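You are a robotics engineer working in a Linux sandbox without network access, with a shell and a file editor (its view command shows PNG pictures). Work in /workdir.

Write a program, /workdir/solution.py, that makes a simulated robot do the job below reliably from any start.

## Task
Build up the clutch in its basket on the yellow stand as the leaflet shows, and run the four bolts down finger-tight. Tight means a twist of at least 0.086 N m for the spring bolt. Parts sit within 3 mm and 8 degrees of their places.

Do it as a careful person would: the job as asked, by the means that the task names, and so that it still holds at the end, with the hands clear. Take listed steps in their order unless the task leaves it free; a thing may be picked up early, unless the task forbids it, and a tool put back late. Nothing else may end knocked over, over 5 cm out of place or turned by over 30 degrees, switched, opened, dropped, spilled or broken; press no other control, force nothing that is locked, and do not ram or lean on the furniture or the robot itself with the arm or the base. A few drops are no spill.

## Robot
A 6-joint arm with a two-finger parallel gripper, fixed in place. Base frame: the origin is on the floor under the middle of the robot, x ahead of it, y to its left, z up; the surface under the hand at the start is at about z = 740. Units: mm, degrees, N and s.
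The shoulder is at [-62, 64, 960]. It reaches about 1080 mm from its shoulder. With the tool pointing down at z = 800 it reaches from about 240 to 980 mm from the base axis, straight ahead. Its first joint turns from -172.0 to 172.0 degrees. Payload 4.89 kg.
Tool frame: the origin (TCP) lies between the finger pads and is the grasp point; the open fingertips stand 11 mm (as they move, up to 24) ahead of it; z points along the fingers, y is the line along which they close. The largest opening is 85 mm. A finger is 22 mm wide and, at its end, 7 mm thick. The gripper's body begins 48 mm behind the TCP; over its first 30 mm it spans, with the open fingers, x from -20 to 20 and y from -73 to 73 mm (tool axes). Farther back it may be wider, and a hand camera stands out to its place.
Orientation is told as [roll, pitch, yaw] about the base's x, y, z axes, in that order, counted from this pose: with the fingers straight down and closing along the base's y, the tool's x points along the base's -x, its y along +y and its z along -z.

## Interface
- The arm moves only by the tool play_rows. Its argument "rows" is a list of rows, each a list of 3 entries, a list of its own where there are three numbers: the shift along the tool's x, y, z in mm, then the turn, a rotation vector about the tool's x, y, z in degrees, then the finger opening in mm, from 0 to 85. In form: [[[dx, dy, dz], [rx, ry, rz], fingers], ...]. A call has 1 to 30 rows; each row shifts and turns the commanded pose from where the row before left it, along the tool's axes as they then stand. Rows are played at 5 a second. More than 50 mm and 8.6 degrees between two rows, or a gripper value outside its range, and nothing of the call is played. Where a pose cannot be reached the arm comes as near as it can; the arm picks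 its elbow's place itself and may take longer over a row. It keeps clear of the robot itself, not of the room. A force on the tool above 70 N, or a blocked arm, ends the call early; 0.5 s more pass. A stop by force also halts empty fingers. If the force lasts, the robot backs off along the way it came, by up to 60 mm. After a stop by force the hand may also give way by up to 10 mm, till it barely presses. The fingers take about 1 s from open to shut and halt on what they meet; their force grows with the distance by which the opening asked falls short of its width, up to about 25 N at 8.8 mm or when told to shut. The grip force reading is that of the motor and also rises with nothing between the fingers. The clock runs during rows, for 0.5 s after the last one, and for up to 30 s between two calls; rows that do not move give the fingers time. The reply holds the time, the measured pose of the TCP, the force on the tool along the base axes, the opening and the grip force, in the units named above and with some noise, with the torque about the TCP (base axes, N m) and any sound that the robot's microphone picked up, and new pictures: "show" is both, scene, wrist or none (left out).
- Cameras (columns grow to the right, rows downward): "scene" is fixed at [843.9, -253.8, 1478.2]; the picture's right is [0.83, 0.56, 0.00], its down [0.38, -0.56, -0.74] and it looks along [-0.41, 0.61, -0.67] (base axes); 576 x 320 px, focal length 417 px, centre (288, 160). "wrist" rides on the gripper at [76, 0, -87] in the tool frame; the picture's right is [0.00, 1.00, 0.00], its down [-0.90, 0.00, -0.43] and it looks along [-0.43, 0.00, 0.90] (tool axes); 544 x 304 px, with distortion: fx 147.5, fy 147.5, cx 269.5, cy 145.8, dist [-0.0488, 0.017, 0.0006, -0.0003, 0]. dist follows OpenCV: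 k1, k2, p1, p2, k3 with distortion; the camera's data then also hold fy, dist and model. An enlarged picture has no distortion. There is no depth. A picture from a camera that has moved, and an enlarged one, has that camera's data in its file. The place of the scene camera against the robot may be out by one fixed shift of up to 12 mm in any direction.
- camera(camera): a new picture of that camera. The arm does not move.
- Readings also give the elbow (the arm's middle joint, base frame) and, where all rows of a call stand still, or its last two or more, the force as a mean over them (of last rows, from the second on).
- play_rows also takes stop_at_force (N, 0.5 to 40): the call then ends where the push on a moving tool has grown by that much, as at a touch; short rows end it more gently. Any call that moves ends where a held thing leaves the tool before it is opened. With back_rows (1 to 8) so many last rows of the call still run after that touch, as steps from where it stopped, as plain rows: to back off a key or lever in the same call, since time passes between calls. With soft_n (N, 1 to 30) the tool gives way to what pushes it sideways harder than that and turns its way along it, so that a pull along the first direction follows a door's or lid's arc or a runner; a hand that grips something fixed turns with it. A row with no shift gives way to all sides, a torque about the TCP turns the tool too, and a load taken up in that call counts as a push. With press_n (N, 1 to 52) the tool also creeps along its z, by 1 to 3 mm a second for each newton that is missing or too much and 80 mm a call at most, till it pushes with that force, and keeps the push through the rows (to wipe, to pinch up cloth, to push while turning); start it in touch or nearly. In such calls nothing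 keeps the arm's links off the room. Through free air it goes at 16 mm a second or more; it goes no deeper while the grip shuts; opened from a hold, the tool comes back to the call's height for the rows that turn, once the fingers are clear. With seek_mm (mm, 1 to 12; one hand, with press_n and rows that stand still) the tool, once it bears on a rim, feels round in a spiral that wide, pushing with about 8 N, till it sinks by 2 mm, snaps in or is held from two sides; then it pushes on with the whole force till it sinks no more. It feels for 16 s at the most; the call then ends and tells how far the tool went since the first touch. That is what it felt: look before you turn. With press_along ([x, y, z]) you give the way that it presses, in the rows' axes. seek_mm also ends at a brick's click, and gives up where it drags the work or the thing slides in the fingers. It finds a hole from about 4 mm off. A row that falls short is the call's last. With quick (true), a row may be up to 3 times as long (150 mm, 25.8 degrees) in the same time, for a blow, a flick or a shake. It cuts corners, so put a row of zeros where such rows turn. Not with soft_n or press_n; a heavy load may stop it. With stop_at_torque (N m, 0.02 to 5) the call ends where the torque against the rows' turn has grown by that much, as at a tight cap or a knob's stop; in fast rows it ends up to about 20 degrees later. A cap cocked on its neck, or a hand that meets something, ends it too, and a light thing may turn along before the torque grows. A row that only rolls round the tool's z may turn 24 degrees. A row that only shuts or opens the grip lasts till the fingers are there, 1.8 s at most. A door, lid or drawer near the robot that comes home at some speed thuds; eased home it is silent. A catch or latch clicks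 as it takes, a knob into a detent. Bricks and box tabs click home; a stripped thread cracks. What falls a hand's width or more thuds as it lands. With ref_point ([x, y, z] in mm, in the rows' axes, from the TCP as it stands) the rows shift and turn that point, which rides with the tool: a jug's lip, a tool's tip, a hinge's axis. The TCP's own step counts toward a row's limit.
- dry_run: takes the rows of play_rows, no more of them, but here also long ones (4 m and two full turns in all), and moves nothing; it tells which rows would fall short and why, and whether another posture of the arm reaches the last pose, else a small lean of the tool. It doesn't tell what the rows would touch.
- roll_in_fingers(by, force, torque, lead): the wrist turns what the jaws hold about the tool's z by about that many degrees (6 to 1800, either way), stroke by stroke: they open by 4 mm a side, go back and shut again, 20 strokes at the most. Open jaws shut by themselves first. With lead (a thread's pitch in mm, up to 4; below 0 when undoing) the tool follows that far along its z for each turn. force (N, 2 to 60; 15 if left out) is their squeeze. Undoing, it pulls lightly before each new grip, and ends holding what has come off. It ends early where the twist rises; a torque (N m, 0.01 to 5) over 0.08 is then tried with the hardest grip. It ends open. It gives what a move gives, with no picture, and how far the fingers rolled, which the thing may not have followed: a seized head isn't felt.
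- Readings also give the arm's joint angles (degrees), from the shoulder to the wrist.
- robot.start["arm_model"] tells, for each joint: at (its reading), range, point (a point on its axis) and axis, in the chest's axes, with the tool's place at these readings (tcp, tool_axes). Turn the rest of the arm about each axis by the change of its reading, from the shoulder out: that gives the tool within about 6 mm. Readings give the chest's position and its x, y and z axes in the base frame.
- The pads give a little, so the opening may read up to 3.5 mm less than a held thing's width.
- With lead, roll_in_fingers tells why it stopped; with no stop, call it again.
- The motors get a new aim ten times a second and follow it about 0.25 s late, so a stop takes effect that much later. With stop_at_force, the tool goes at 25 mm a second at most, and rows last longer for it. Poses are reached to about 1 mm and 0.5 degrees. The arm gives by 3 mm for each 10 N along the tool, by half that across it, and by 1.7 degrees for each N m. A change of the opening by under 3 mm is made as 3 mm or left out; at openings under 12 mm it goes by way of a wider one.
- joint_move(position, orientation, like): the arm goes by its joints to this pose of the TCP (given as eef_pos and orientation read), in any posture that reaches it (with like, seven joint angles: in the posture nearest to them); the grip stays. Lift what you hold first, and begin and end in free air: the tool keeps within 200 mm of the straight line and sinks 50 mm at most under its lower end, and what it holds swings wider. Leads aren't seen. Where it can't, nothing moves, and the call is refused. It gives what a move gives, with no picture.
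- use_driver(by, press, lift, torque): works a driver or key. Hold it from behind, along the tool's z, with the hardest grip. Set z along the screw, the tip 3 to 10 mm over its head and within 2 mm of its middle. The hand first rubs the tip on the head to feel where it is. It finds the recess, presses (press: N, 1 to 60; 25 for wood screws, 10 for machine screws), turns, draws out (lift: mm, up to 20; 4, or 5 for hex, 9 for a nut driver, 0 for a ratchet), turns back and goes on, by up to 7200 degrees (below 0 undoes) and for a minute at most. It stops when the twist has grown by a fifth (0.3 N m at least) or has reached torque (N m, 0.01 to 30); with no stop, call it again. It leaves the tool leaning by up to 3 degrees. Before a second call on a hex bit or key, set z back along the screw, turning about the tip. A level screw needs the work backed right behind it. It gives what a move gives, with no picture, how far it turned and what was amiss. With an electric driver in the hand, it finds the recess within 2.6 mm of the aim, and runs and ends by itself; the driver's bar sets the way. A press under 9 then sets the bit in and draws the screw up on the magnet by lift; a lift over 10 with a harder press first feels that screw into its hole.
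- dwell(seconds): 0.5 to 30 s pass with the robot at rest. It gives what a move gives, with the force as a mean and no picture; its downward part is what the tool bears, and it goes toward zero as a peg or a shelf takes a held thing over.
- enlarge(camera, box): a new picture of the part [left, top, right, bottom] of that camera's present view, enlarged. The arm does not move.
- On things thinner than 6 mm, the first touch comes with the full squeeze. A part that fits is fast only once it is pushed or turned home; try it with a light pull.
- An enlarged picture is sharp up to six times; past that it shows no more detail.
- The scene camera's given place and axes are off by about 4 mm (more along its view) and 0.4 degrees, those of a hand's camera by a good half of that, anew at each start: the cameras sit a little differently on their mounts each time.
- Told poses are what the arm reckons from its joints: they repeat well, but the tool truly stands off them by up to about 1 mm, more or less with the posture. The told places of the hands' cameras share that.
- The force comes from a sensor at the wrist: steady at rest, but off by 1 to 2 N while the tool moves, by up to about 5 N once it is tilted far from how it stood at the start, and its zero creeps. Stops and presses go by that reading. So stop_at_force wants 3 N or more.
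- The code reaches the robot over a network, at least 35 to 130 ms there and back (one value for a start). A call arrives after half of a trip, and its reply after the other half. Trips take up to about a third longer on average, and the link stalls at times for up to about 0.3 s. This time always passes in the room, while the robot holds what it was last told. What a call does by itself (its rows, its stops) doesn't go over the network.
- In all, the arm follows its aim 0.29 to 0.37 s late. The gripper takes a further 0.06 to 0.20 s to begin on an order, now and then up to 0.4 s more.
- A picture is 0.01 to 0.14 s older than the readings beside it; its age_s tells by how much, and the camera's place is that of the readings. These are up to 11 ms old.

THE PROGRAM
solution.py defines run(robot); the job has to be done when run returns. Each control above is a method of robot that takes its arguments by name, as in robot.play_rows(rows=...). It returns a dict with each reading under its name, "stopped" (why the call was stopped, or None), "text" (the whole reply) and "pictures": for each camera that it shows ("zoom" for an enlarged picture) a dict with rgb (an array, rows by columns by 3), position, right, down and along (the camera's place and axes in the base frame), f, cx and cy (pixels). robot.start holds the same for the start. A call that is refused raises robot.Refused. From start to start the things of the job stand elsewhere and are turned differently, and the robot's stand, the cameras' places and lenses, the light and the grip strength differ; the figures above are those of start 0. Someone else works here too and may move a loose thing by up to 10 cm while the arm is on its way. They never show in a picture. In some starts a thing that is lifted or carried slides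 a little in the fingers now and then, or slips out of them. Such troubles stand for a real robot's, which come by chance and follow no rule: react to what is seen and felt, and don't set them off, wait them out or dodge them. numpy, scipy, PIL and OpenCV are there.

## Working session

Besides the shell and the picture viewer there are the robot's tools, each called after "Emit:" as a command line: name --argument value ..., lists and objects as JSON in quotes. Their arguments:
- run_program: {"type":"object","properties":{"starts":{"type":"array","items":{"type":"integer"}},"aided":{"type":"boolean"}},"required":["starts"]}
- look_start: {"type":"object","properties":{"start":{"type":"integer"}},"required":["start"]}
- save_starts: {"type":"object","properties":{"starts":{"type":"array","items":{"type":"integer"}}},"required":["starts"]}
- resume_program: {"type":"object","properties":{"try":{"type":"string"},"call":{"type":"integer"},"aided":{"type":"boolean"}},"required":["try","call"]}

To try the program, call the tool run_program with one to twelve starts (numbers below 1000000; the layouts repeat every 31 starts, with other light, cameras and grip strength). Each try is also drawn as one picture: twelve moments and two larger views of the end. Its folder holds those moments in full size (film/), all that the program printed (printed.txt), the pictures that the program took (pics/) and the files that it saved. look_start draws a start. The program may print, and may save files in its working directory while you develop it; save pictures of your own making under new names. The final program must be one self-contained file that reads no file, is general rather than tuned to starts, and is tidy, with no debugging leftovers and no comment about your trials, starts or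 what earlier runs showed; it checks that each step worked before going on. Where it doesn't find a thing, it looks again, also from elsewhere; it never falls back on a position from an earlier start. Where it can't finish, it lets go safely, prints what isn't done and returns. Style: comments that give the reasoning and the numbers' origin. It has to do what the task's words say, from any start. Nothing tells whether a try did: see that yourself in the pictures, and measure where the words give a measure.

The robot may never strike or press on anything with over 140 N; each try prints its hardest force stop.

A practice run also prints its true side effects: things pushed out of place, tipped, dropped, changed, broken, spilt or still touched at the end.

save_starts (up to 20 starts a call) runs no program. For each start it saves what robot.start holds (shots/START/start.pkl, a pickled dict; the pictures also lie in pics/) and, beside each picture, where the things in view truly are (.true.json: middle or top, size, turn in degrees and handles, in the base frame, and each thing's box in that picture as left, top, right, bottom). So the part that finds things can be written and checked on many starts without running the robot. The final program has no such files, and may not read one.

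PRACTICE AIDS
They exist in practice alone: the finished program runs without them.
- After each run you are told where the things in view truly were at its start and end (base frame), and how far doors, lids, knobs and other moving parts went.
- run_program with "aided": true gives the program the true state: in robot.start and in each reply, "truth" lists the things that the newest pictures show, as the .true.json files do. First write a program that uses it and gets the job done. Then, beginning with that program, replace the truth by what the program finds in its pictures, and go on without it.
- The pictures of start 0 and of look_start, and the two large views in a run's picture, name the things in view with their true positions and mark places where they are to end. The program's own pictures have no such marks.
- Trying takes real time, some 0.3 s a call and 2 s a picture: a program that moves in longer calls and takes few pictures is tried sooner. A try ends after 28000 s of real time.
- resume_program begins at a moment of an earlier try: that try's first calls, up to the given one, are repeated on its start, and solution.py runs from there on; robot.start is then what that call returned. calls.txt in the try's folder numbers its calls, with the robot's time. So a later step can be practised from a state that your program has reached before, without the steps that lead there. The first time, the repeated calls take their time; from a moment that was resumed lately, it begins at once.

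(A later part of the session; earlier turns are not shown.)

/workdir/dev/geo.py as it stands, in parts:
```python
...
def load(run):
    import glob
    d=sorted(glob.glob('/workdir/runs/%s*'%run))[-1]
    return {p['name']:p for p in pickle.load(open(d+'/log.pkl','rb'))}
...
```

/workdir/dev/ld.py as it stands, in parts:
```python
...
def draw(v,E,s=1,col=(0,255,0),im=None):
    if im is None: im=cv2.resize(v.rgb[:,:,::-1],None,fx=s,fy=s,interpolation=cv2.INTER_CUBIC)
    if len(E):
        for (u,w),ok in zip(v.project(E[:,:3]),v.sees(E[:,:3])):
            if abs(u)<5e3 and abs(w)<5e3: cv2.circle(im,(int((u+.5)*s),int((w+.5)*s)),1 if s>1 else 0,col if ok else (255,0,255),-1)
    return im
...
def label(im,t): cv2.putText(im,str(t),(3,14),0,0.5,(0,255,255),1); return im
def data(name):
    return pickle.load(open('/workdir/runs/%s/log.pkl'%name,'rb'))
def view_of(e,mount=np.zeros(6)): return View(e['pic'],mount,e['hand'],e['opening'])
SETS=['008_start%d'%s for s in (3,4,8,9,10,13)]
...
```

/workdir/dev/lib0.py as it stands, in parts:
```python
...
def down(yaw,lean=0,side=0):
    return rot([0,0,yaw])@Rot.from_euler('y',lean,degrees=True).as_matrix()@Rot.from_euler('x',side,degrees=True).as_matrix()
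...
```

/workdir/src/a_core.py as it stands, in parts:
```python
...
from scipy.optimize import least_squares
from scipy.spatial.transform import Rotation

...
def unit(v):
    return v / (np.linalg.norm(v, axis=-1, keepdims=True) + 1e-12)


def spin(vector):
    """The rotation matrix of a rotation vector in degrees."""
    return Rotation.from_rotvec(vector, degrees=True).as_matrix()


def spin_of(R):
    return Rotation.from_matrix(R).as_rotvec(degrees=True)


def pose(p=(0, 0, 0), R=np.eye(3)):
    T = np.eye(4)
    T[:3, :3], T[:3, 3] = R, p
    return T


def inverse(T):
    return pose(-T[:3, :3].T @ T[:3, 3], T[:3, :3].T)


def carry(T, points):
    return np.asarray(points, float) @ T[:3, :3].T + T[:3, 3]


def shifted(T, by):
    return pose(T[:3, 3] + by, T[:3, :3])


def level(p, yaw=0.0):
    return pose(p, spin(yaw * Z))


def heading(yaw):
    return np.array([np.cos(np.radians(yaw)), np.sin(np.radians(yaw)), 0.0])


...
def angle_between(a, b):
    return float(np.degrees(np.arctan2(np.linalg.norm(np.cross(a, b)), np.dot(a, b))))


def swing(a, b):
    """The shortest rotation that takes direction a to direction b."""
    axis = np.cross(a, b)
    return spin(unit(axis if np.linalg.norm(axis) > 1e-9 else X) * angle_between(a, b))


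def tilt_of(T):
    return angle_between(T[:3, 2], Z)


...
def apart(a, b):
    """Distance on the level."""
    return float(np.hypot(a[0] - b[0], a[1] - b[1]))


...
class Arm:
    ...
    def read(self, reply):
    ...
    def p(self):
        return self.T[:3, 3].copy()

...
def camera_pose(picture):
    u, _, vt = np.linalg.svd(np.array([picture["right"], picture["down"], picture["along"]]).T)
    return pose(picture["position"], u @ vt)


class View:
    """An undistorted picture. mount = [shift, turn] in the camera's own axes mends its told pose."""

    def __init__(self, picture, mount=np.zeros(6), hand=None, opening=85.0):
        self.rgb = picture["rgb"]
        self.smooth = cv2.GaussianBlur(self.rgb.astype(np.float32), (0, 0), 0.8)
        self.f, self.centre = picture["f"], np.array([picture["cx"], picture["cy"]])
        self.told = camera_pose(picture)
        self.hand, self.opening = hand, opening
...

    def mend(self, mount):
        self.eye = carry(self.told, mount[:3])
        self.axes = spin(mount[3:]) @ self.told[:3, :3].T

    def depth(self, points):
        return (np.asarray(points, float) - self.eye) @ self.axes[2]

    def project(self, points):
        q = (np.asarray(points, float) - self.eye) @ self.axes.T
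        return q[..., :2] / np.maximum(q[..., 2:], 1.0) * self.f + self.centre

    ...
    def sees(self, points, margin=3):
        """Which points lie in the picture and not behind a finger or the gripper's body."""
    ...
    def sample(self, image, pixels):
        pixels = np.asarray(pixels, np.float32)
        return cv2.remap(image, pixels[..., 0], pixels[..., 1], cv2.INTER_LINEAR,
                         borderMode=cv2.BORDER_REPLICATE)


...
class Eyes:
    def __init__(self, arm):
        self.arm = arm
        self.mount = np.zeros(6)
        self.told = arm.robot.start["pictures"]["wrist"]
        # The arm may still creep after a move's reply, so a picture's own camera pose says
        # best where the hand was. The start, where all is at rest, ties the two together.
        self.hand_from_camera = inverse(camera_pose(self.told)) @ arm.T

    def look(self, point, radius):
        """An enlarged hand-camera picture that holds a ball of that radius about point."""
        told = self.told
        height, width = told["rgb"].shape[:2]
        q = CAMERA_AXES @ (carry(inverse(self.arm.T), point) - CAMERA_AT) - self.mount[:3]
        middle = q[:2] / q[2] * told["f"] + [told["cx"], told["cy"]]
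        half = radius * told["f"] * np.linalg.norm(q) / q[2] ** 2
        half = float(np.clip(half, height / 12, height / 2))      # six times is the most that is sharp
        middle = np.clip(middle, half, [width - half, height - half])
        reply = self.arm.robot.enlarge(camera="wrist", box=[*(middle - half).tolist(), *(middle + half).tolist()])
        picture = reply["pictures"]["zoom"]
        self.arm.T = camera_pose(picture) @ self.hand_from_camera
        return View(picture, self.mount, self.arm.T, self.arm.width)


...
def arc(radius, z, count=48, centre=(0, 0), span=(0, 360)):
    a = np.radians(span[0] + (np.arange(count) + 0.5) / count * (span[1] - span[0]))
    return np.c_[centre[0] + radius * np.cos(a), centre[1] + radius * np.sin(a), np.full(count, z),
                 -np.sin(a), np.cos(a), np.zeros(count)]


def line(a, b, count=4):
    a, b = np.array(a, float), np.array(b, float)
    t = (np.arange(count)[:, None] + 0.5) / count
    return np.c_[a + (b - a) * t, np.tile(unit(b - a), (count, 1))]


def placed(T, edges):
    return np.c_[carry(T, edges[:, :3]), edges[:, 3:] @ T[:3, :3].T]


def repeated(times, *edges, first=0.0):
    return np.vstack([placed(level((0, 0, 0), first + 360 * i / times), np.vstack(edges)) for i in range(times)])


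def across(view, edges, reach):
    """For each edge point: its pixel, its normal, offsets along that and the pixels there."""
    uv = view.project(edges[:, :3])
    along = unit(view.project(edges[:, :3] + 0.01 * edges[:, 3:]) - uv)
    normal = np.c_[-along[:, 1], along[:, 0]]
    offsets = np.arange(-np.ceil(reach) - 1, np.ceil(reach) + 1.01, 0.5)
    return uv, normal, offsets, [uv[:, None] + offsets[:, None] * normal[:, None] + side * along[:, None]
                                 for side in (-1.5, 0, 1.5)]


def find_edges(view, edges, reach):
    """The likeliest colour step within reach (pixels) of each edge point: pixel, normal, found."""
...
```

View /tmp/a.png

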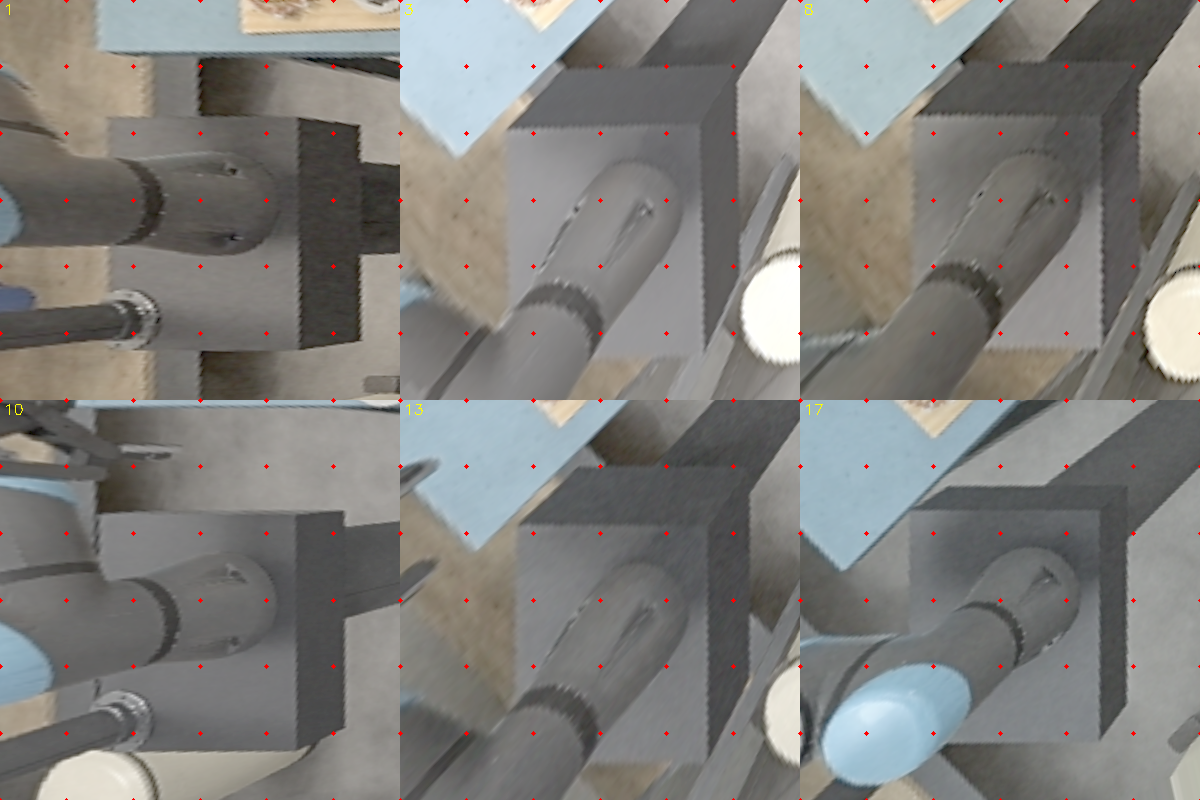

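```bash
cd /workdir && python3 - <<'E'
s=open('src/a_core.py').read()
i=s.index('class View:'); j=s.index('    def mend(self, mount):')
s=s[:i]+'''def ramp(x, low, high):
    return np.clip((x - low) / (high - low), 0, 1)


def materials(rgb, white):
    """How much each pixel looks like each material, from 0 to 1.

    Shade leaves a = log(G/R) and b = log(B/G) alone. Against the basket's grey floor
    (a, b) is about: wood (-0.16, -0.27), table (0.22, 0.14), pressure plate (0.33, 0.39),
    friction lining (-0.39, -0.29), stand (-0.17, -0.8), bolts (-0.25, -1.1), springs (-1.2, 0).
    The ramps lie halfway between these.
    """
    logs = np.log((rgb + 3) / white)
    a, b = logs[..., 1] - logs[..., 0], logs[..., 2] - logs[..., 1]
    red = ramp(-a, 0.55, 0.85)
    glare = 0.3 * ramp(rgb[..., 1], 205, 250)      # clipping turns a highlight on brass pale
    gold = ramp(glare - b, 0.5, 0.72) * (1 - red)
    grey = ramp(np.hypot(a - 0.01, 0.6 * (b - 0.06)), 0.16, 0.1)
    light = rgb.mean(2)
    return {"red": red, "gold": gold, "grey": grey,
            "dark": grey * ramp(light / np.percentile(light, 75), 1.05, 0.8),
            "wood": ramp(-a, 0.02, 0.08) * ramp(-b, 0.08, 0.18) * (1 - gold) * (1 - red),
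            "lining": ramp(-a, 0.24, 0.32) * (1 - red) * (1 - gold),
            "blue": ramp(b, 0.22, 0.3) * ramp(a, 0.12, 0.22)}


class View:
    """An undistorted picture. mount = [shift, turn] in the camera's own axes mends its told pose."""

    def __init__(self, picture, mount=np.zeros(6), white=np.ones(3), hand=None, opening=85.0):
        self.rgb = picture["rgb"]
        self.smooth = cv2.GaussianBlur(self.rgb.astype(np.float32), (0, 0), 0.8)
        self.hue = materials(self.smooth, white.astype(np.float32))
        self.f, self.centre = picture["f"], np.array([picture["cx"], picture["cy"]])
        self.told = camera_pose(picture)
        self.hand, self.opening = hand, opening
        self.mend(mount)

'''+s[j:]
s=s.replace('''    def depth(self, points):
        return (np.asarray(points, float) - self.eye) @ self.axes[2]
''','''    def scale(self, point):
        """Pixels to the millimetre at that point."""
        return self.f / ((np.asarray(point, float) - self.eye) @ self.axes[2])
''')
s=s.replace("        self.mount = np.zeros(6)\n","        self.mount, self.white = np.zeros(6), np.ones(3)\n")
s=s.replace("return View(picture, self.mount, self.arm.T, self.arm.width)","return View(picture, self.mount, self.white, self.arm.T, self.arm.width)")
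i=s.index('def across(view')
s=s[:i]+'''def find_edges(view, edges, reach, mask=None):
    """The likeliest edge within reach (pixels) of each edge point: its pixel, its normal and
    whether there is one. An edge is any step in colour or, given a mask, the way out of that."""
    uv = view.project(edges[:, :3])
    along = unit(view.project(edges[:, :3] + 0.01 * edges[:, 3:]) - uv)
    normal = np.c_[along[:, 1], -along[:, 0]]
    offsets = np.arange(-np.ceil(reach) - 1, np.ceil(reach) + 1.01, 0.5)
    track = uv[:, None] + offsets[:, None] * normal[:, None]
    values = sum(view.sample(view.smooth if mask is None else mask, track + side * along[:, None])
                 for side in (-1.5, 0, 1.5)) / 3
    step = values[:, :-2] - values[:, 2:]
    step = np.linalg.norm(step, axis=2) if mask is None else np.maximum(30 * step, 0)
    offsets, inner = offsets[1:-1], step[:, 1:-1]
    peak = (inner >= step[:, :-2]) & (inner > step[:, 2:]) & (inner > 3.0)      # 3 levels: above the grain
    merit = np.where(peak, np.sqrt(inner) * np.exp(-0.5 * (offsets[1:-1] / (0.6 * reach)) ** 2), 0)
    i, k = np.arange(len(uv)), merit.argmax(1) + 1
    bend = step[i, k - 1] - 2 * step[i, k] + step[i, k + 1] - 1e-9
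    found = offsets[k] + np.clip(0.25 * (step[i, k - 1] - step[i, k + 1]) / bend, -0.5, 0.5)
    return uv + found[:, None] * normal, normal, merit.max(1) > 0


def fit(views, model, T, spread, reaches=(3.0, 1.5, 0.8, 0.5), masks=None, about=(0, 0, 0), close=0.35):
    """Refines pose T so that the model (an array, or a function of view and pose) lies on the edges.

    spread: how far T is trusted, [mm along x, y, z, degrees about x, y, z] at the model's point about.
    reaches: how far edges are sought in each round, in mm.
    Returns the pose and the share of the visible edge points that have an edge within close (mm).
    """
    first, weight, share = T, 1 / np.array(spread, float), 0.0
    for reach in reaches:
        matches, visible = [], 0
        for view, mask in zip(views, masks or [None] * len(views)):
            edges = model(view, T) if callable(model) else model
            edges = edges[view.sees(carry(T, edges[:, :3]))]
            if len(edges) < 4:
                continue
            scale = view.scale(carry(T, about))
            pixels = max(2.0, reach * scale)
            target, normal, found = find_edges(view, placed(T, edges), pixels, mask)
            matches.append((view, edges[found, :3], target[found], normal[found], max(0.5, pixels / 5), scale))
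            visible += len(edges)
        if not matches:
            return T, 0.0
        for _ in range(6):
            middle = carry(T, about)
            H = np.diag(weight ** 2)
            g = -H @ np.r_[middle - carry(first, about), spin_of(T[:3, :3] @ first[:3, :3].T)]
            share = 0.0
            for view, points, target, normal, noise, scale in matches:
                world = carry(T, points)
                q = (world - view.eye) @ view.axes.T
                miss = ((target - q[:, :2] / q[:, 2:] * view.f - view.centre) * normal).sum(1)
                slope = (np.c_[normal, -(normal * q[:, :2]).sum(1) / q[:, 2]] * view.f / q[:, 2:]) @ view.axes
                J = np.c_[slope, np.radians(np.cross(world - middle, slope))]
                # Cauchy weights; neighbouring points err alike, so each counts as a tenth.
                w = 0.1 / (noise ** 2 + miss ** 2)
                H, g = H + (J.T * w) @ J, g + (J.T * w) @ miss
                share += (np.abs(miss) < max(1.0, close * scale)).sum() / visible
            step = np.linalg.solve(H, g)
            T = pose(middle + step[:3], spin(step[3:])) @ shifted(T, -middle)
    return T, share


# ---------------------------------------------------------------- pictures seen from straight above

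class Plan:
    """A square grid on the level, onto which pictures are laid."""

    def __init__(self, centre, half, cell):
        ticks = np.arange(-half, half + cell / 2, cell)
        self.cell, self.xy = cell, np.dstack(np.meshgrid(ticks, ticks)) + np.asarray(centre)[:2]

    def points(self, z):
        return np.dstack([self.xy, np.full(self.xy.shape[:2], z)])

    def offsets(self, radius):
        """The x and y of a kernel's cells."""
        ticks = np.arange(-int(radius / self.cell), int(radius / self.cell) + 1) * self.cell
        return np.meshgrid(ticks, ticks)

    def lay(self, views, z, layer):
        """layer(view) at height z, each cell from the nearest view, and which cells were seen."""
        points = self.points(z)
        laid, nearest = None, np.full(points.shape[:2], np.inf)
        for view in views:
            distance = np.where(view.sees(points), np.linalg.norm(points - view.eye, axis=2), np.inf)
            image = view.sample(layer(view), np.clip(view.project(points), -9, 9999))
            laid = image if laid is None else laid
            laid[distance < nearest] = image[distance < nearest]
            nearest = np.minimum(nearest, distance)
        return laid, np.isfinite(nearest).astype(np.float32)

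    def mean(self, image, seen, kernel, least=0.7):
        """The kernel's weighted mean about every cell; it fades where under least of it was seen."""
        kernel = (kernel / np.abs(kernel).sum()).astype(np.float32)
        total, share = (cv2.filter2D(a.astype(np.float32), -1, k, borderType=cv2.BORDER_CONSTANT)
                        for a, k in ((image * seen, kernel), (seen, np.abs(kernel))))
        return total / np.maximum(share, least)

    def band(self, inner, outer):
        r = np.hypot(*self.offsets(outer))
        return (r >= inner) & (r <= outer)

    def circles(self, rgb, seen, radii):
        """About every cell, how well the picture's edges run along circles of these radii (up to 1)."""
        logs = np.log(rgb + 10)
        gx, gy = (cv2.Sobel(logs, cv2.CV_32F, *order, scale=1 / 8) for order in ((1, 0), (0, 1)))
        cos, sin, size = (cv2.GaussianBlur(t.sum(2), (0, 0), 0.8)
                          for t in (gx ** 2 - gy ** 2, 2 * gx * gy, gx ** 2 + gy ** 2))
        size += 0.03 ** 2                                   # the wood's grain stays under 3 % a cell
        x, y = self.offsets(max(radii) + 2 * self.cell)
        ring = sum(np.exp(-((np.hypot(x, y) - r) / self.cell) ** 2) for r in radii)
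        twice = 2 * np.arctan2(y, x)
        return np.pi / 4 * (self.mean(cos / size, seen, ring * np.cos(twice))
                            + self.mean(sin / size, seen, ring * np.sin(twice)))

    def peaks(self, score, least, spacing):
        """[(score, xy)] of the local maxima, best first."""
        side = 2 * int(spacing / self.cell) + 1
        cells = np.argwhere((score >= least) & (score >= cv2.dilate(score, np.ones((side, side)))))
        return sorted(((float(score[i, j]), self.xy[i, j]) for i, j in cells), key=lambda peak: -peak[0])
'''
open('src/a_core.py','w').write(s)
E
cat > src/b_parts.py <<'E'


# ---------------------------------------------------------------- the parts
# All sizes were measured in enlarged pictures. A part's frame has its origin in the middle
# of its underside and z along its axis; the stand's and the boards' origins lie on the table.

TABLE = 740.0
BOARD_HALF, BOARD_TOP = 150.0, 9.0
FLOOR, SHAFT_TOP, RIM = 26.0, 46.0, 52.0             # the basket's heights over the table
POST_CIRCLE, POST_TOP, DRUM_TOP = 26.0, 47.0, 21.0   # the hub's

BOARD_EDGES = repeated(4, line([BOARD_HALF, -145, BOARD_TOP], [BOARD_HALF, 145, BOARD_TOP], 40))
STAND_EDGES = repeated(4, line([74.6, -70, 12], [74.6, 70, 12], 20))
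SHAFT_EDGES = repeated(4, line([5.45, -4, SHAFT_TOP], [5.45, 4, SHAFT_TOP], 8))
POST_EDGES = repeated(4, *[arc(r, POST_TOP, 16, (POST_CIRCLE, 0)) for r in (3.15, 4.5)], first=45)
BOSS_EDGES = np.vstack([arc(10.2, 22, 24), arc(5.4, 22, 16)])


def shell(profile, centre=(0, 0), spacing=2.0):
    """Points on the surface that a profile [(radius, z), ...] sweeps about the vertical."""
    stations = [line([r0, 0, z0], [r1, 0, z1], int(np.hypot(r1 - r0, z1 - z0) / spacing))[:, [0, 2]]
                for (r0, z0), (r1, z1) in zip(profile, profile[1:])]
    return np.vstack([arc(r, z, int(2 * np.pi * r / spacing) + 1, centre)[:, :3]
                      for r, z in np.vstack([profile] + stations)])


def sheet(corner, a, b, spacing=2.0):
    """Points on the parallelogram that the vectors a and b span from corner."""
    s, t = np.meshgrid(*[np.linspace(0, 1, int(np.linalg.norm(v) / spacing) + 2) for v in (a, b)])
    return corner + np.outer(s, a) + np.outer(t, b)


class Disc:
    """A large round part. It is spotted by its circles and colours and placed by its edges."""
    window = 85.0            # how much of the surroundings a close look shows
    period = 45.0            # it looks the same after a turn by this
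    least = 0.2              # the lowest score worth a close look; true parts get 0.4 to 0.8

    def rate(self, plan, view, z):
        rgb, seen = plan.lay([view], z, lambda v: v.smooth)
        score = np.maximum(plan.circles(rgb, seen, self.circles), 0)
        for hue, inner, outer, low, high in self.zones:
            layer = view.sample(view.hue[hue], np.clip(view.project(plan.points(z)), -9, 9999))
            score *= ramp(plan.mean(layer, seen, plan.band(inner, outer)), low, high)
        return score

    def refit(self, views, T, spread, reaches=(3.0, 1.5, 0.8, 0.5)):
        return fit(views, self.edges, T, spread, reaches)

    def locate(self, views, near):
        """Pose and share. The two views agree on the circles only at the true height; the
        turn is then tried in steps, and each try is fitted with the tilt left free."""
        plan, best = Plan(near, self.radius + 28, self.radius / 40), (0.0, near)
        for z in np.arange(-16, 17, 4.0) + near[2]:
            score = sum(self.rate(plan, view, z) for view in views)
            best = max([best] + [(s, np.append(xy, z)) for s, xy in plan.peaks(score, 0.1, 10)[:1]],
                       key=lambda peak: peak[0])
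        rims = np.vstack([arc(r, self.face, 64) for r in self.circles])
        first = level(best[1] - self.face * Z)
        leant, _ = fit(views, rims, first, [3, 3, 4, 5, 5, 0.01], (4, 2, 1))
        tries = [self.refit(views, T @ level((0, 0, 0), yaw), [3, 3, 4, 3, 3, 4], (3, 1.5, 0.7))
                 for T in (first, leant) for yaw in np.arange(0, self.period, 7.5)]
        return self.refit(views, max(tries, key=lambda t: t[1])[0], [3, 3, 4, 5, 5, 4], (1.5, 0.8, 0.5))


class Washer(Disc):
    name, radius, height, face = "thrust washer", 19.0, 2.0, 2.0
    window, period = 45.0, 1.0
    circles, zones = (11.3, 18.95), [("wood", 13, 17, 0.9, 0.5), ("red", 0, 17, 0.2, 0.05)]
    edges = np.vstack([arc(18.95, 2), arc(11.3, 2, 36)])


class Hub(Disc):
    name, radius, height, face = "hub", 52.0, POST_TOP, 4.0
    period = 90.0
    circles, zones = (52.0,), [("grey", 43, 50, 0.3, 0.7), ("grey", 0, 36, 0.4, 0.7)]
    edges = np.vstack([arc(52, 4, 64), arc(34.9, DRUM_TOP, 48), POST_EDGES])


class FrictionPlate(Disc):
    name, radius, height, face = "friction plate", 59.3, 3.0, 3.0
    circles, zones = (42.7, 52.7), [("lining", 44, 51, 0.1, 0.35)]
    edges = np.vstack([arc(42.7, 3, 64), repeated(
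        8, arc(52.7, 3, 6, span=(9, 36)), line([59.3, -5, 3], [59.3, 5, 3]),
        *[line([54, y, 3], [58.5, y, 3], 3) for y in (-5.77, 5.77)])])


class SteelPlate(Disc):
    name, radius, height, face = "steel plate", 52.3, 2.0, 2.0
    circles, zones = (39.65, 52.3), [("grey", 43, 51, 0.3, 0.7), ("grey", 0, 36, 0.7, 0.4)]
    edges = np.vstack([arc(52.3, 2, 64), repeated(
        8, arc(39.65, 2, 6, span=(9, 36)), line([42.7, -3, 2], [42.7, 3, 2]),
        *[line([40, y, 2], [42.2, y, 2], 3) for y in (-4.05, 4.05)])])


class PressurePlate(Disc):
    name, radius, height, face = "pressure plate", 52.0, 22.0, 8.0
    period = 90.0
    circles, zones = (52.0,), [("blue", 0, 50, 0.2, 0.6)]
    edges = np.vstack([arc(52, 8, 64), repeated(4, arc(6.3, 8, 16, (POST_CIRCLE, 0)), first=45), BOSS_EDGES])


class Turned:
    """A small turned part that may lie any way. It is spotted and placed by its outline in
    its colour. pieces: convex lengths of it, each a list of (radius, z)."""
    window, period, least = 45.0, 15.0, 0.25
    face, gaps = 12.0, 0.0

    def __init__(self):
        self.middle = self.height / 2 * Z
        self.rings = [np.vstack([arc(r, z, 32)[:, :3] for r, z in piece]) for piece in self.pieces]
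        self.body = np.vstack([shell(piece, spacing=1.5) for piece in self.pieces])

    def rate(self, plan, view, z):
        layer, seen = plan.lay([view], z, lambda v: v.hue[self.hue])
        return plan.mean(layer, seen, plan.band(0, 8)) - self.alone * plan.mean(layer, seen, plan.band(17, 26))

    def mask(self, view, point):
        """The part's colour, with the gaps between a spring's coils closed."""
        side = 2 * int(self.gaps * view.scale(point) / 2) + 1
        return cv2.morphologyEx(view.hue[self.hue], cv2.MORPH_CLOSE,
                                cv2.getStructuringElement(cv2.MORPH_ELLIPSE, (side, side)))

    def hulls(self, view, T):
        """Each piece's outline, as points of the part and as pixels."""
        pixels = [view.project(carry(T, ring)).astype(np.float32) for ring in self.rings]
        orders = [cv2.convexHull(uv, returnPoints=False)[:, 0] for uv in pixels]
        return [(ring[order], uv[order]) for ring, uv, order in zip(self.rings, pixels, orders)]

    def outline(self, view, T):
        hulls, kept = self.hulls(view, T), []
        for i, (points, _) in enumerate(hulls):
            edges = np.vstack([line(a, b, int(round(np.linalg.norm(b - a) / 1.3)))
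                               for a, b in zip(points, np.roll(points, -1, 0))])
            for edge, uv in zip(edges, view.project(carry(T, edges[:, :3])).tolist()):
                if all(cv2.pointPolygonTest(other, uv, True) < -1 for j, (_, other) in enumerate(hulls) if j != i):
                    kept.append(edge)
        return np.reshape(kept, (-1, 6))

    def refit(self, views, T, spread, reaches=(3.0, 1.5, 0.8, 0.6)):
        masks = [self.mask(view, carry(T, self.middle)) for view in views]
        return fit(views, self.outline, T, spread, reaches, masks, self.middle, close=0.6)

    def locate(self, views, near, axes=None):
        """Pose and share. Each direction of the axis gives a template that is slid over the
        views; the best few, which must fit both views at one point in space, are fitted."""
        steps = np.arange(-15, 15.1, 1.5)
        spots = near + np.stack(np.meshgrid(steps, steps, np.arange(-16, 16.1, 2.0)), -1).reshape(-1, 3)
        spots = spots[spots[:, 2] > TABLE + 4]
        crops = []
        for view in views:
            scale, middle = view.scale(near), view.project(near)
            grid = middle + scale * np.dstack(np.meshgrid(np.arange(-50, 51), np.arange(-50, 51)))
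            crop = view.sample(cv2.GaussianBlur(self.mask(view, near), (0, 0), scale / 2), grid)
            crops.append((view, scale, middle, crop, (view.project(spots) - middle)[None] / scale + 26))
        tries = []
        for axis in directions(15) if axes is None else axes:
            R, total = swing(Z, axis), 0.0
            for view, scale, middle, crop, cells in crops:
                inside = np.zeros((49, 49), np.uint8)
                for _, uv in self.hulls(view, pose(near - R @ self.middle, R)):
                    cv2.fillConvexPoly(inside, np.int32(16 * ((uv - middle) / scale + 24)), 1, shift=4)
                around = cv2.dilate(inside, np.ones((5, 5))) - inside
                template = np.float32(inside / inside.sum() - 0.7 * around / around.sum())
                total = total + view.sample(cv2.matchTemplate(crop, template, cv2.TM_CCORR), cells)[0]
            tries.append((total.max(), pose(spots[total.argmax()] - R @ self.middle, R)))
        chosen = []
        for _, T in sorted(tries, key=lambda t: -t[0]):
            if len(chosen) < 5 and all(angle_between(T[:3, 2], other[:3, 2]) > 20 for other in chosen):
                chosen.append(T)
        fits = [self.refit(views, T, [3, 3, 3, 15, 15, 15], (3, 2, 1.2, 0.8, 0.6)) for T in chosen]
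        return max(fits, key=lambda t: t[1])


def directions(step):
    """Unit vectors all over the sphere, about step degrees apart."""
    return [np.sin(tilt) * heading(yaw) + np.cos(tilt) * Z for tilt in np.radians(np.arange(0, 181, step))
            for yaw in np.linspace(0, 360, max(1, int(360 / step * np.sin(tilt))), endpoint=False)]


class Spring(Turned):
    name, radius, height, hue, alone, gaps = "spring", 8.8, 24.0, "red", 0.0, 3.5
    pieces = [[(8.8, 0), (8.8, 24)]]


class Bolt(Turned):
    name, radius, height, hue, alone = "bolt", 9.5, 26.0, "gold", 1.0
    pieces = [[(1.7, 0), (3, 1.6), (3, 14)], [(9.5, 14), (9.5, 16)], [(6.6, 16), (6.6, 26)]]


class Pin(Turned):
    name, radius, height, hue, alone = "lifter pin", 8.0, 22.0, "dark", 1.0
    pieces = [[(3.2, 0), (4, 1), (4, 11)], [(8, 11), (8, 20.8), (6.8, 22)]]


WASHER, HUB, FRICTION, STEEL, PLATE = Washer(), Hub(), FrictionPlate(), SteelPlate(), PressurePlate()
SPRING, BOLT, PIN = Spring(), Bolt(), Pin()
KINDS = [WASHER, HUB, FRICTION, STEEL, PLATE, SPRING, BOLT, PIN]
E
sed -i 's/^def view_of.*/def view_of(e,mount=np.zeros(6),white=np.ones(3)): return View(e["pic"],mount,white,e["hand"],e["opening"])/' dev/ld.py
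cat > dev/t_small.py <<'E'
exec(open('/workdir/dev/ld.py').read())
import time,sys
C=pickle.load(open('/workdir/dev/cal.pkl','rb')); ims=[]; rng=np.random.default_rng(0)
KN={'spr':SPRING,'bol':BOLT,'pin':PIN}
for s in SETS:
    d=data(s); m,B,w=C[s]; L=d['log']
    for e,e2 in zip(L,L[1:]):
        if e['name'][:3] in sys.argv[1].split(',') and e['name'].endswith('_0'):
            k=KN[e['name'][:3]]; V=[view_of(x,m,w) for x in (e,e2)]; t=e['t']; t0=time.time()
            T,sh=k.locate(V,np.array([*t['centre'][:2],757])+[*rng.uniform(-7,7,2),0])
            P=carry(T,k.body); c=(P.max(0)+P.min(0))/2
            print(s[9:],e['name'],'tilt %.1f (%d)'%(tilt_of(T),t['tilt']),'share %.2f'%sh,(carry(T,k.middle)-t['centre']).round(1),'foot %.1f (%d)'%(P[:,2].min()-B[2,3]+740,t['foot_top_z'][0]),'%.1fs'%(time.time()-t0))
            for v in V[:1]:
                u=v.project(np.array(t['centre']))
                im=draw(v,placed(T,k.outline(v,T)),1.0001); mk=cv2.cvtColor((k.mask(v,c)*255).astype(np.uint8),cv2.COLOR_GRAY2BGR)
                ims+=[label(cv2.getRectSubPix(im,(170,170),tuple(u)),s[9:]+e['name']),cv2.getRectSubPix(mk,(170,170),tuple(u))]
grid(ims,10)
E
python3 dev/t_small.py bol,pin
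```

```text
3 pin10_0 tilt 3.3 (0) share 0.71 [-0.5 -0.3  0.1] foot 750.3 (751) 0.2s
3 bolt11_0 tilt 111.6 (109) share 0.81 [-0.9 -0.3 -0.3] foot 747.2 (742) 0.3s
3 bolt16_0 tilt 117.0 (113) share 0.66 [-1.5 -0.7  1.6] foot 739.2 (733) 0.3s
4 bolt10_0 tilt 103.6 (109) share 0.84 [-0.3  0.8 -1.8] foot 746.8 (742) 0.3s
4 pin11_0 tilt 175.5 (0) share 0.68 [-0.5  0.7 10.3] foot 758.4 (749) 0.2s
4 bolt12_0 tilt 104.8 (106) share 0.77 [-0.1  1.2 -0.3] foot 748.4 (744) 0.3s
8 pin9_0 tilt 165.0 (70) share 0.32 [-1.8 -4.8 10. ] foot 754.0 (743) 0.2s
8 bolt11_0 tilt 115.7 (109) share 0.59 [-1.7 -0.6  0. ] foot 738.9 (733) 0.3s
8 bolt12_0 tilt 106.9 (109) share 0.82 [-1.  -1.2 -1.2] foot 748.1 (742) 0.3s
9 pin10_0 tilt 72.9 (70) share 0.44 [ 0.1  0.3 -2.4] foot 747.2 (742) 0.2s
9 bolt11_0 tilt 111.1 (109) share 0.98 [ 0.2  0.9 -1.9] foot 747.6 (742) 0.3s
9 bolt14_0 tilt 6.3 (63) share 0.68 [-3.7 -1.5 -2.1] foot 734.1 (732) 0.2s
10 bolt11_0 tilt 157.3 (0) share 0.92 [-0.4  0.1  5.2] foot 755.0 (751) 0.2s
10 bolt12_0 tilt 104.5 (105) share 0.79 [0.4 0.8 0.1] foot 749.5 (746) 0.3s
10 pin15_0 tilt 22.9 (0) share 0.54 [3.4 0.3 1.2] foot 750.2 (749) 0.2s
13 bolt10_0 tilt 112.0 (109) share 0.98 [-0.1  1.7 -0.3] foot 747.8 (742) 0.3s
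13 bolt13_0 tilt 155.6 (0) share 0.97 [-0.3  0.4  5.5] foot 754.9 (751) 0.2s
13 pin16_0 tilt 16.7 (0) share 0.54 [-0.8  3.7  1.5] foot 750.0 (749) 0.2s
```

View /tmp/a.png

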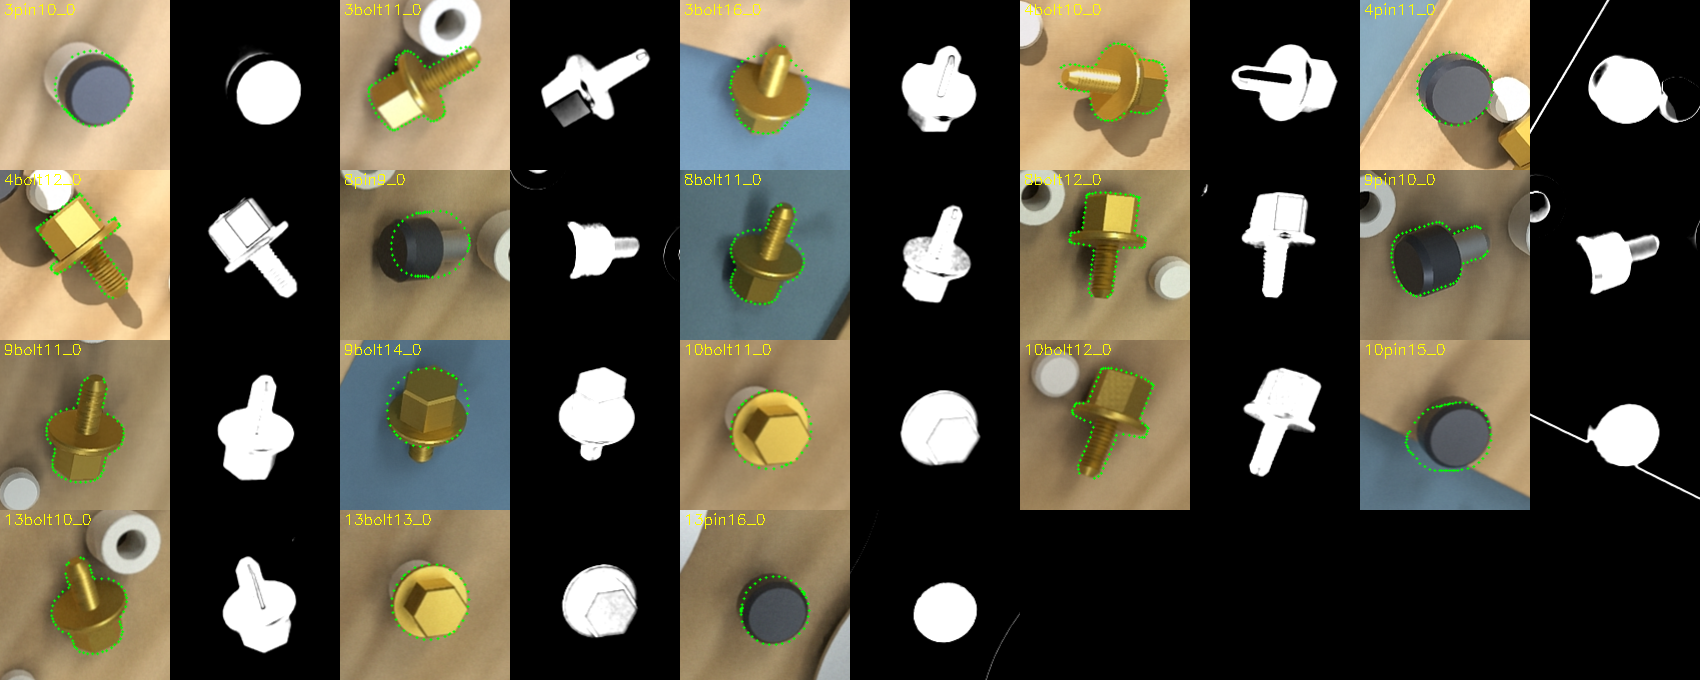

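```bash
cd /workdir && python3 - <<'E'
s=open('src/a_core.py').read()
s=s.replace('''"dark": grey * ramp(light / np.percentile(light, 75), 1.05, 0.8),''','''"dark": np.maximum(grey * ramp(light, 1.05, 0.8), ramp(light, 0.48, 0.36) * (1 - gold) * (1 - red)),''')
s=s.replace("    light = rgb.mean(2)\n","    light = rgb.mean(2) / np.percentile(rgb.mean(2), 75)\n")
s=s.replace("from scipy.spatial.transform","from scipy.spatial import ConvexHull, cKDTree\nfrom scipy.spatial.transform")
open('src/a_core.py','w').write(s)
s=open('src/b_parts.py').read()
s=s.replace("def locate(self, views, near):","def locate(self, views, near, ground):")
i=s.index('class Turned:'); j=s.index('def directions')
s=s[:i]+'''class Turned:
    """A small turned part that may lie any way. It is spotted by its colour and placed by its
    outline. pieces: its convex lengths, each as (number of sides, [(radius, z), ...])."""
    window, period, least = 45.0, 15.0, 0.25
    face, gaps, rolls, creases = 12.0, 0.0, (0,), np.empty((0, 6))

    def __init__(self):
        self.middle = self.height / 2 * Z
        self.corners = [np.vstack([arc(r, z, sides)[:, :3] for r, z in profile]) for sides, profile in self.pieces]
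        self.planes = [ConvexHull(corners).equations for corners in self.corners]
        self.body = np.vstack([shell(profile, spacing=1.5) for _, profile in self.pieces])

    def rate(self, plan, view, z):
        layer, seen = plan.lay([view], z, lambda v: v.hue[self.hue])
        return plan.mean(layer, seen, plan.band(0, 8)) - self.alone * plan.mean(layer, seen, plan.band(17, 26))

    def mask(self, view, point):
        """The part's colour, with the gaps between a spring's coils closed."""
        side = 2 * int(self.gaps * view.scale(point) / 2) + 1
        return cv2.morphologyEx(view.hue[self.hue], cv2.MORPH_CLOSE,
                                cv2.getStructuringElement(cv2.MORPH_ELLIPSE, (side, side)))

    def hulls(self, view, T):
        """Each piece's outline, as points of the part and as pixels."""
        pixels = [view.project(carry(T, corners)).astype(np.float32) for corners in self.corners]
        orders = [cv2.convexHull(uv, returnPoints=False)[:, 0] for uv in pixels]
        return [(corners[order], uv[order]) for corners, uv, order in zip(self.corners, pixels, orders)]

    def crossed(self, view, T, edges, both_ways):
        """For which edge points the line of sight runs through the part: in front of the
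        point, or with both_ways anywhere. Grazing it by under 0.2 mm doesn't count."""
        rays, crossed = unit(carry(inverse(T), view.eye) - edges[:, :3]), False
        for planes in self.planes:
            slope = rays @ planes[:, :3].T + 1e-9
            at = -(edges[:, :3] @ planes[:, :3].T + planes[:, 3] + 0.2) / slope
            enter, leave = np.where(slope < 0, at, -1e9).max(1), np.where(slope > 0, at, 1e9).min(1)
            crossed = crossed | (enter < leave) & (both_ways | (leave > 0))
        return crossed

    def rims(self, view, T):
        return np.vstack([loop(points) for points, _ in self.hulls(view, T)])

    def outline(self, view, T):
        edges = self.rims(view, T)
        return edges[~self.crossed(view, T, edges, True)]

    def visible(self, view, T):
        edges = np.vstack([self.rims(view, T), self.creases])
        return edges[~self.crossed(view, T, edges, False)]

    def refit(self, views, T, spread, reaches=(3.0, 1.5, 0.8)):
        """First to the colour's outline, which nothing else imitates, then to the sharper edges."""
        masks = [self.mask(view, carry(T, self.middle)) for view in views]
        T, share = fit(views, self.outline, T, spread, reaches, masks, self.middle, close=0.7)
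        if not len(self.creases):
            return T, share
        T, sharp = fit(views, self.visible, T, spread, (1.2, 0.8, 0.5), about=self.middle)
        return T, (share + sharp) / 2

    def template(self, view, T, middle, scale):
        """Weights, on a millimetre grid, that reward colour inside the outline and none round it."""
        fine = np.zeros((147, 147), np.uint8)
        for _, uv in self.hulls(view, T):
            cv2.fillConvexPoly(fine, np.int32(16 * (3 * (uv - middle) / scale + 73)), 1, shift=4)
        inside = cv2.resize(np.float32(fine), (49, 49), interpolation=cv2.INTER_AREA)
        around = cv2.dilate(inside, np.ones((5, 5))) - inside
        return inside / (2 * self.radius * self.height) - 0.15 * around / around.sum()

    def locate(self, views, near, ground):
        """Pose and share. Each direction of the axis gives a template that is slid over the views;
        the best few are fitted. Poses that float over the ground or sink into it are marked down."""
        steps = np.arange(-15, 15.1, 1.5)
        spots = near + np.stack(np.meshgrid(steps, steps, np.arange(-18, 18.1, 1.5)), -1).reshape(-1, 3)
        heights, crops = spots[:, 2] - ground(spots), []
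        for view in views:
            scale, middle = view.scale(near), view.project(near)
            grid = middle + scale * np.dstack(np.meshgrid(np.arange(-55, 56), np.arange(-55, 56)))
            crop = view.sample(cv2.GaussianBlur(self.mask(view, near), (0, 0), scale / 2), grid)
            crops.append((view, scale, middle, 2 * crop - 1))

        def merit(R, spots, heights):
            T, total = pose(near - R @ self.middle, R), 0.0
            for view, scale, middle, crop in crops:
                response = cv2.matchTemplate(crop, self.template(view, T, middle, scale), cv2.TM_CCORR)
                total = total + view.sample(response, (view.project(spots) - middle)[None] / scale + 31)[0]
            gap = heights + ((self.body - self.middle) @ R[2]).min()
            return total / len(views) - 0.15 * ramp(np.abs(gap - 1), 2.5, 7)

        tries = []
        for axis in directions(15):
            R = swing(Z, axis)
            merits = merit(R, spots, heights)
            tries.append((merits.max(), pose(spots[merits.argmax()] - R @ self.middle, R)))
        chosen, fits = [], []
        for _, T in sorted(tries, key=lambda t: -t[0]):
            if len(chosen) < 5 and all(angle_between(T[:3, 2], other[:3, 2]) > 25 for other in chosen):
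                chosen.append(T)
        for first in chosen:
            for roll in self.rolls:
                T, share = self.refit(views, first @ level((0, 0, 0), roll), [3, 3, 3, 12, 12, 12], (3, 2, 1.2, 0.8))
                spot = carry(T, [self.middle])
                fits.append((share + merit(T[:3, :3], spot, spot[:, 2] - ground(spot))[0], T, share))
        return max(fits, key=lambda t: t[0])[1:]


def loop(points):
    """The edges of a closed polygon, a point every 1.3 mm or so."""
    return np.vstack([line(a, b, int(round(np.linalg.norm(b - a) / 1.3)))
                      for a, b in zip(points, np.roll(points, -1, 0))])


'''+s[j:]
s=s.replace("pieces = [[(8.8, 0), (8.8, 24)]]","pieces = [(32, [(8.8, 0), (8.8, 24)])]")
s=s.replace("pieces = [[(1.7, 0), (3, 1.6), (3, 14)], [(9.5, 14), (9.5, 16)], [(6.6, 16), (6.6, 26)]]",
"""pieces = [(14, [(1.7, 0), (3, 1.6), (3, 14)]), (32, [(9.5, 14), (9.5, 16)]), (6, [(6.93, 16), (6.93, 26)])]
    creases, rolls = loop(arc(6.93, 26, 6)[:, :3]), (0, 20, 40)""")
s=s.replace("pieces = [[(3.2, 0), (4, 1), (4, 11)], [(8, 11), (8, 20.8), (6.8, 22)]]",
"""pieces = [(16, [(3.2, 0), (4, 1), (4, 11)]), (32, [(8, 11), (8, 20.8), (6.8, 22)])]
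    creases = arc(6.8, 22, 32)""")
open('src/b_parts.py','w').write(s)
s=open('dev/t_small.py').read()
s=s.replace("T,sh=k.locate(V,np.array([*t['centre'][:2],757])+[*rng.uniform(-7,7,2),0])","g=(749 if t['centre'][2]>754 else 740)+B[2,3]-740; T,sh=k.locate(V,np.array([*t['centre'][:2],757])+[*rng.uniform(-7,7,2),0],lambda p:g+0*p[:,0])")
s=s.replace("k.outline(v,T)","k.visible(v,T)").replace("for v in V[:1]:","for v in V[int(sys.argv[2]):][:1]:")
open('dev/t_small.py','w').write(s)
E
python3 dev/t_small.py bol,pin 1
```

```text
3 pin10_0 tilt 1.7 (0) share 0.89 [-0.3  0.2  0.3] foot 750.6 (751) 0.3s
3 bolt11_0 tilt 109.8 (109) share 0.82 [-1.  -0.3  0.4] foot 747.8 (742) 0.7s
3 bolt16_0 tilt 114.5 (113) share 0.81 [-1.1 -0.2  1.1] foot 738.8 (733) 0.7s
4 bolt10_0 tilt 107.8 (109) share 0.81 [-0.6  1.   0.1] foot 748.1 (742) 0.7s
4 pin11_0 tilt 0.2 (0) share 0.87 [-0.2  0.6  1.2] foot 749.8 (749) 0.3s
4 bolt12_0 tilt 108.4 (106) share 0.90 [0.  1.3 0.5] foot 748.5 (744) 0.7s
8 pin9_0 tilt 71.0 (70) share 0.74 [-0.9 -1.2 -1.5] foot 747.4 (743) 0.4s
8 bolt11_0 tilt 111.1 (109) share 0.79 [-1.6 -0.5 -0.3] foot 739.0 (733) 0.7s
8 bolt12_0 tilt 107.7 (109) share 0.82 [-1.  -1.1 -0.8] foot 748.1 (742) 0.7s
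9 pin10_0 tilt 69.8 (70) share 0.75 [ 0.1  0.5 -0.7] foot 749.0 (742) 0.4s
9 bolt11_0 tilt 111.7 (109) share 0.95 [-0.1  0.9 -1.4] foot 747.6 (742) 0.7s
9 bolt14_0 tilt 61.7 (63) share 0.76 [-0.   0.4 -1.2] foot 740.0 (732) 0.7s
10 bolt11_0 tilt 2.2 (0) share 0.78 [ 0.6  1.  -0.6] foot 750.7 (751) 0.7s
10 bolt12_0 tilt 104.8 (105) share 0.77 [ 0.8  1.  -0.8] foot 748.5 (746) 0.8s
10 pin15_0 tilt 0.9 (0) share 0.88 [0.3 1.1 0.2] foot 749.5 (749) 0.4s
13 bolt10_0 tilt 111.8 (109) share 0.90 [-0.1  1.6 -0.1] foot 747.6 (742) 0.8s
13 bolt13_0 tilt 2.3 (0) share 0.88 [ 0.1  1.5 -0.5] foot 750.4 (751) 0.7s
13 pin16_0 tilt 2.0 (0) share 0.94 [0.6 2.  0.8] foot 749.7 (749) 0.4s
```

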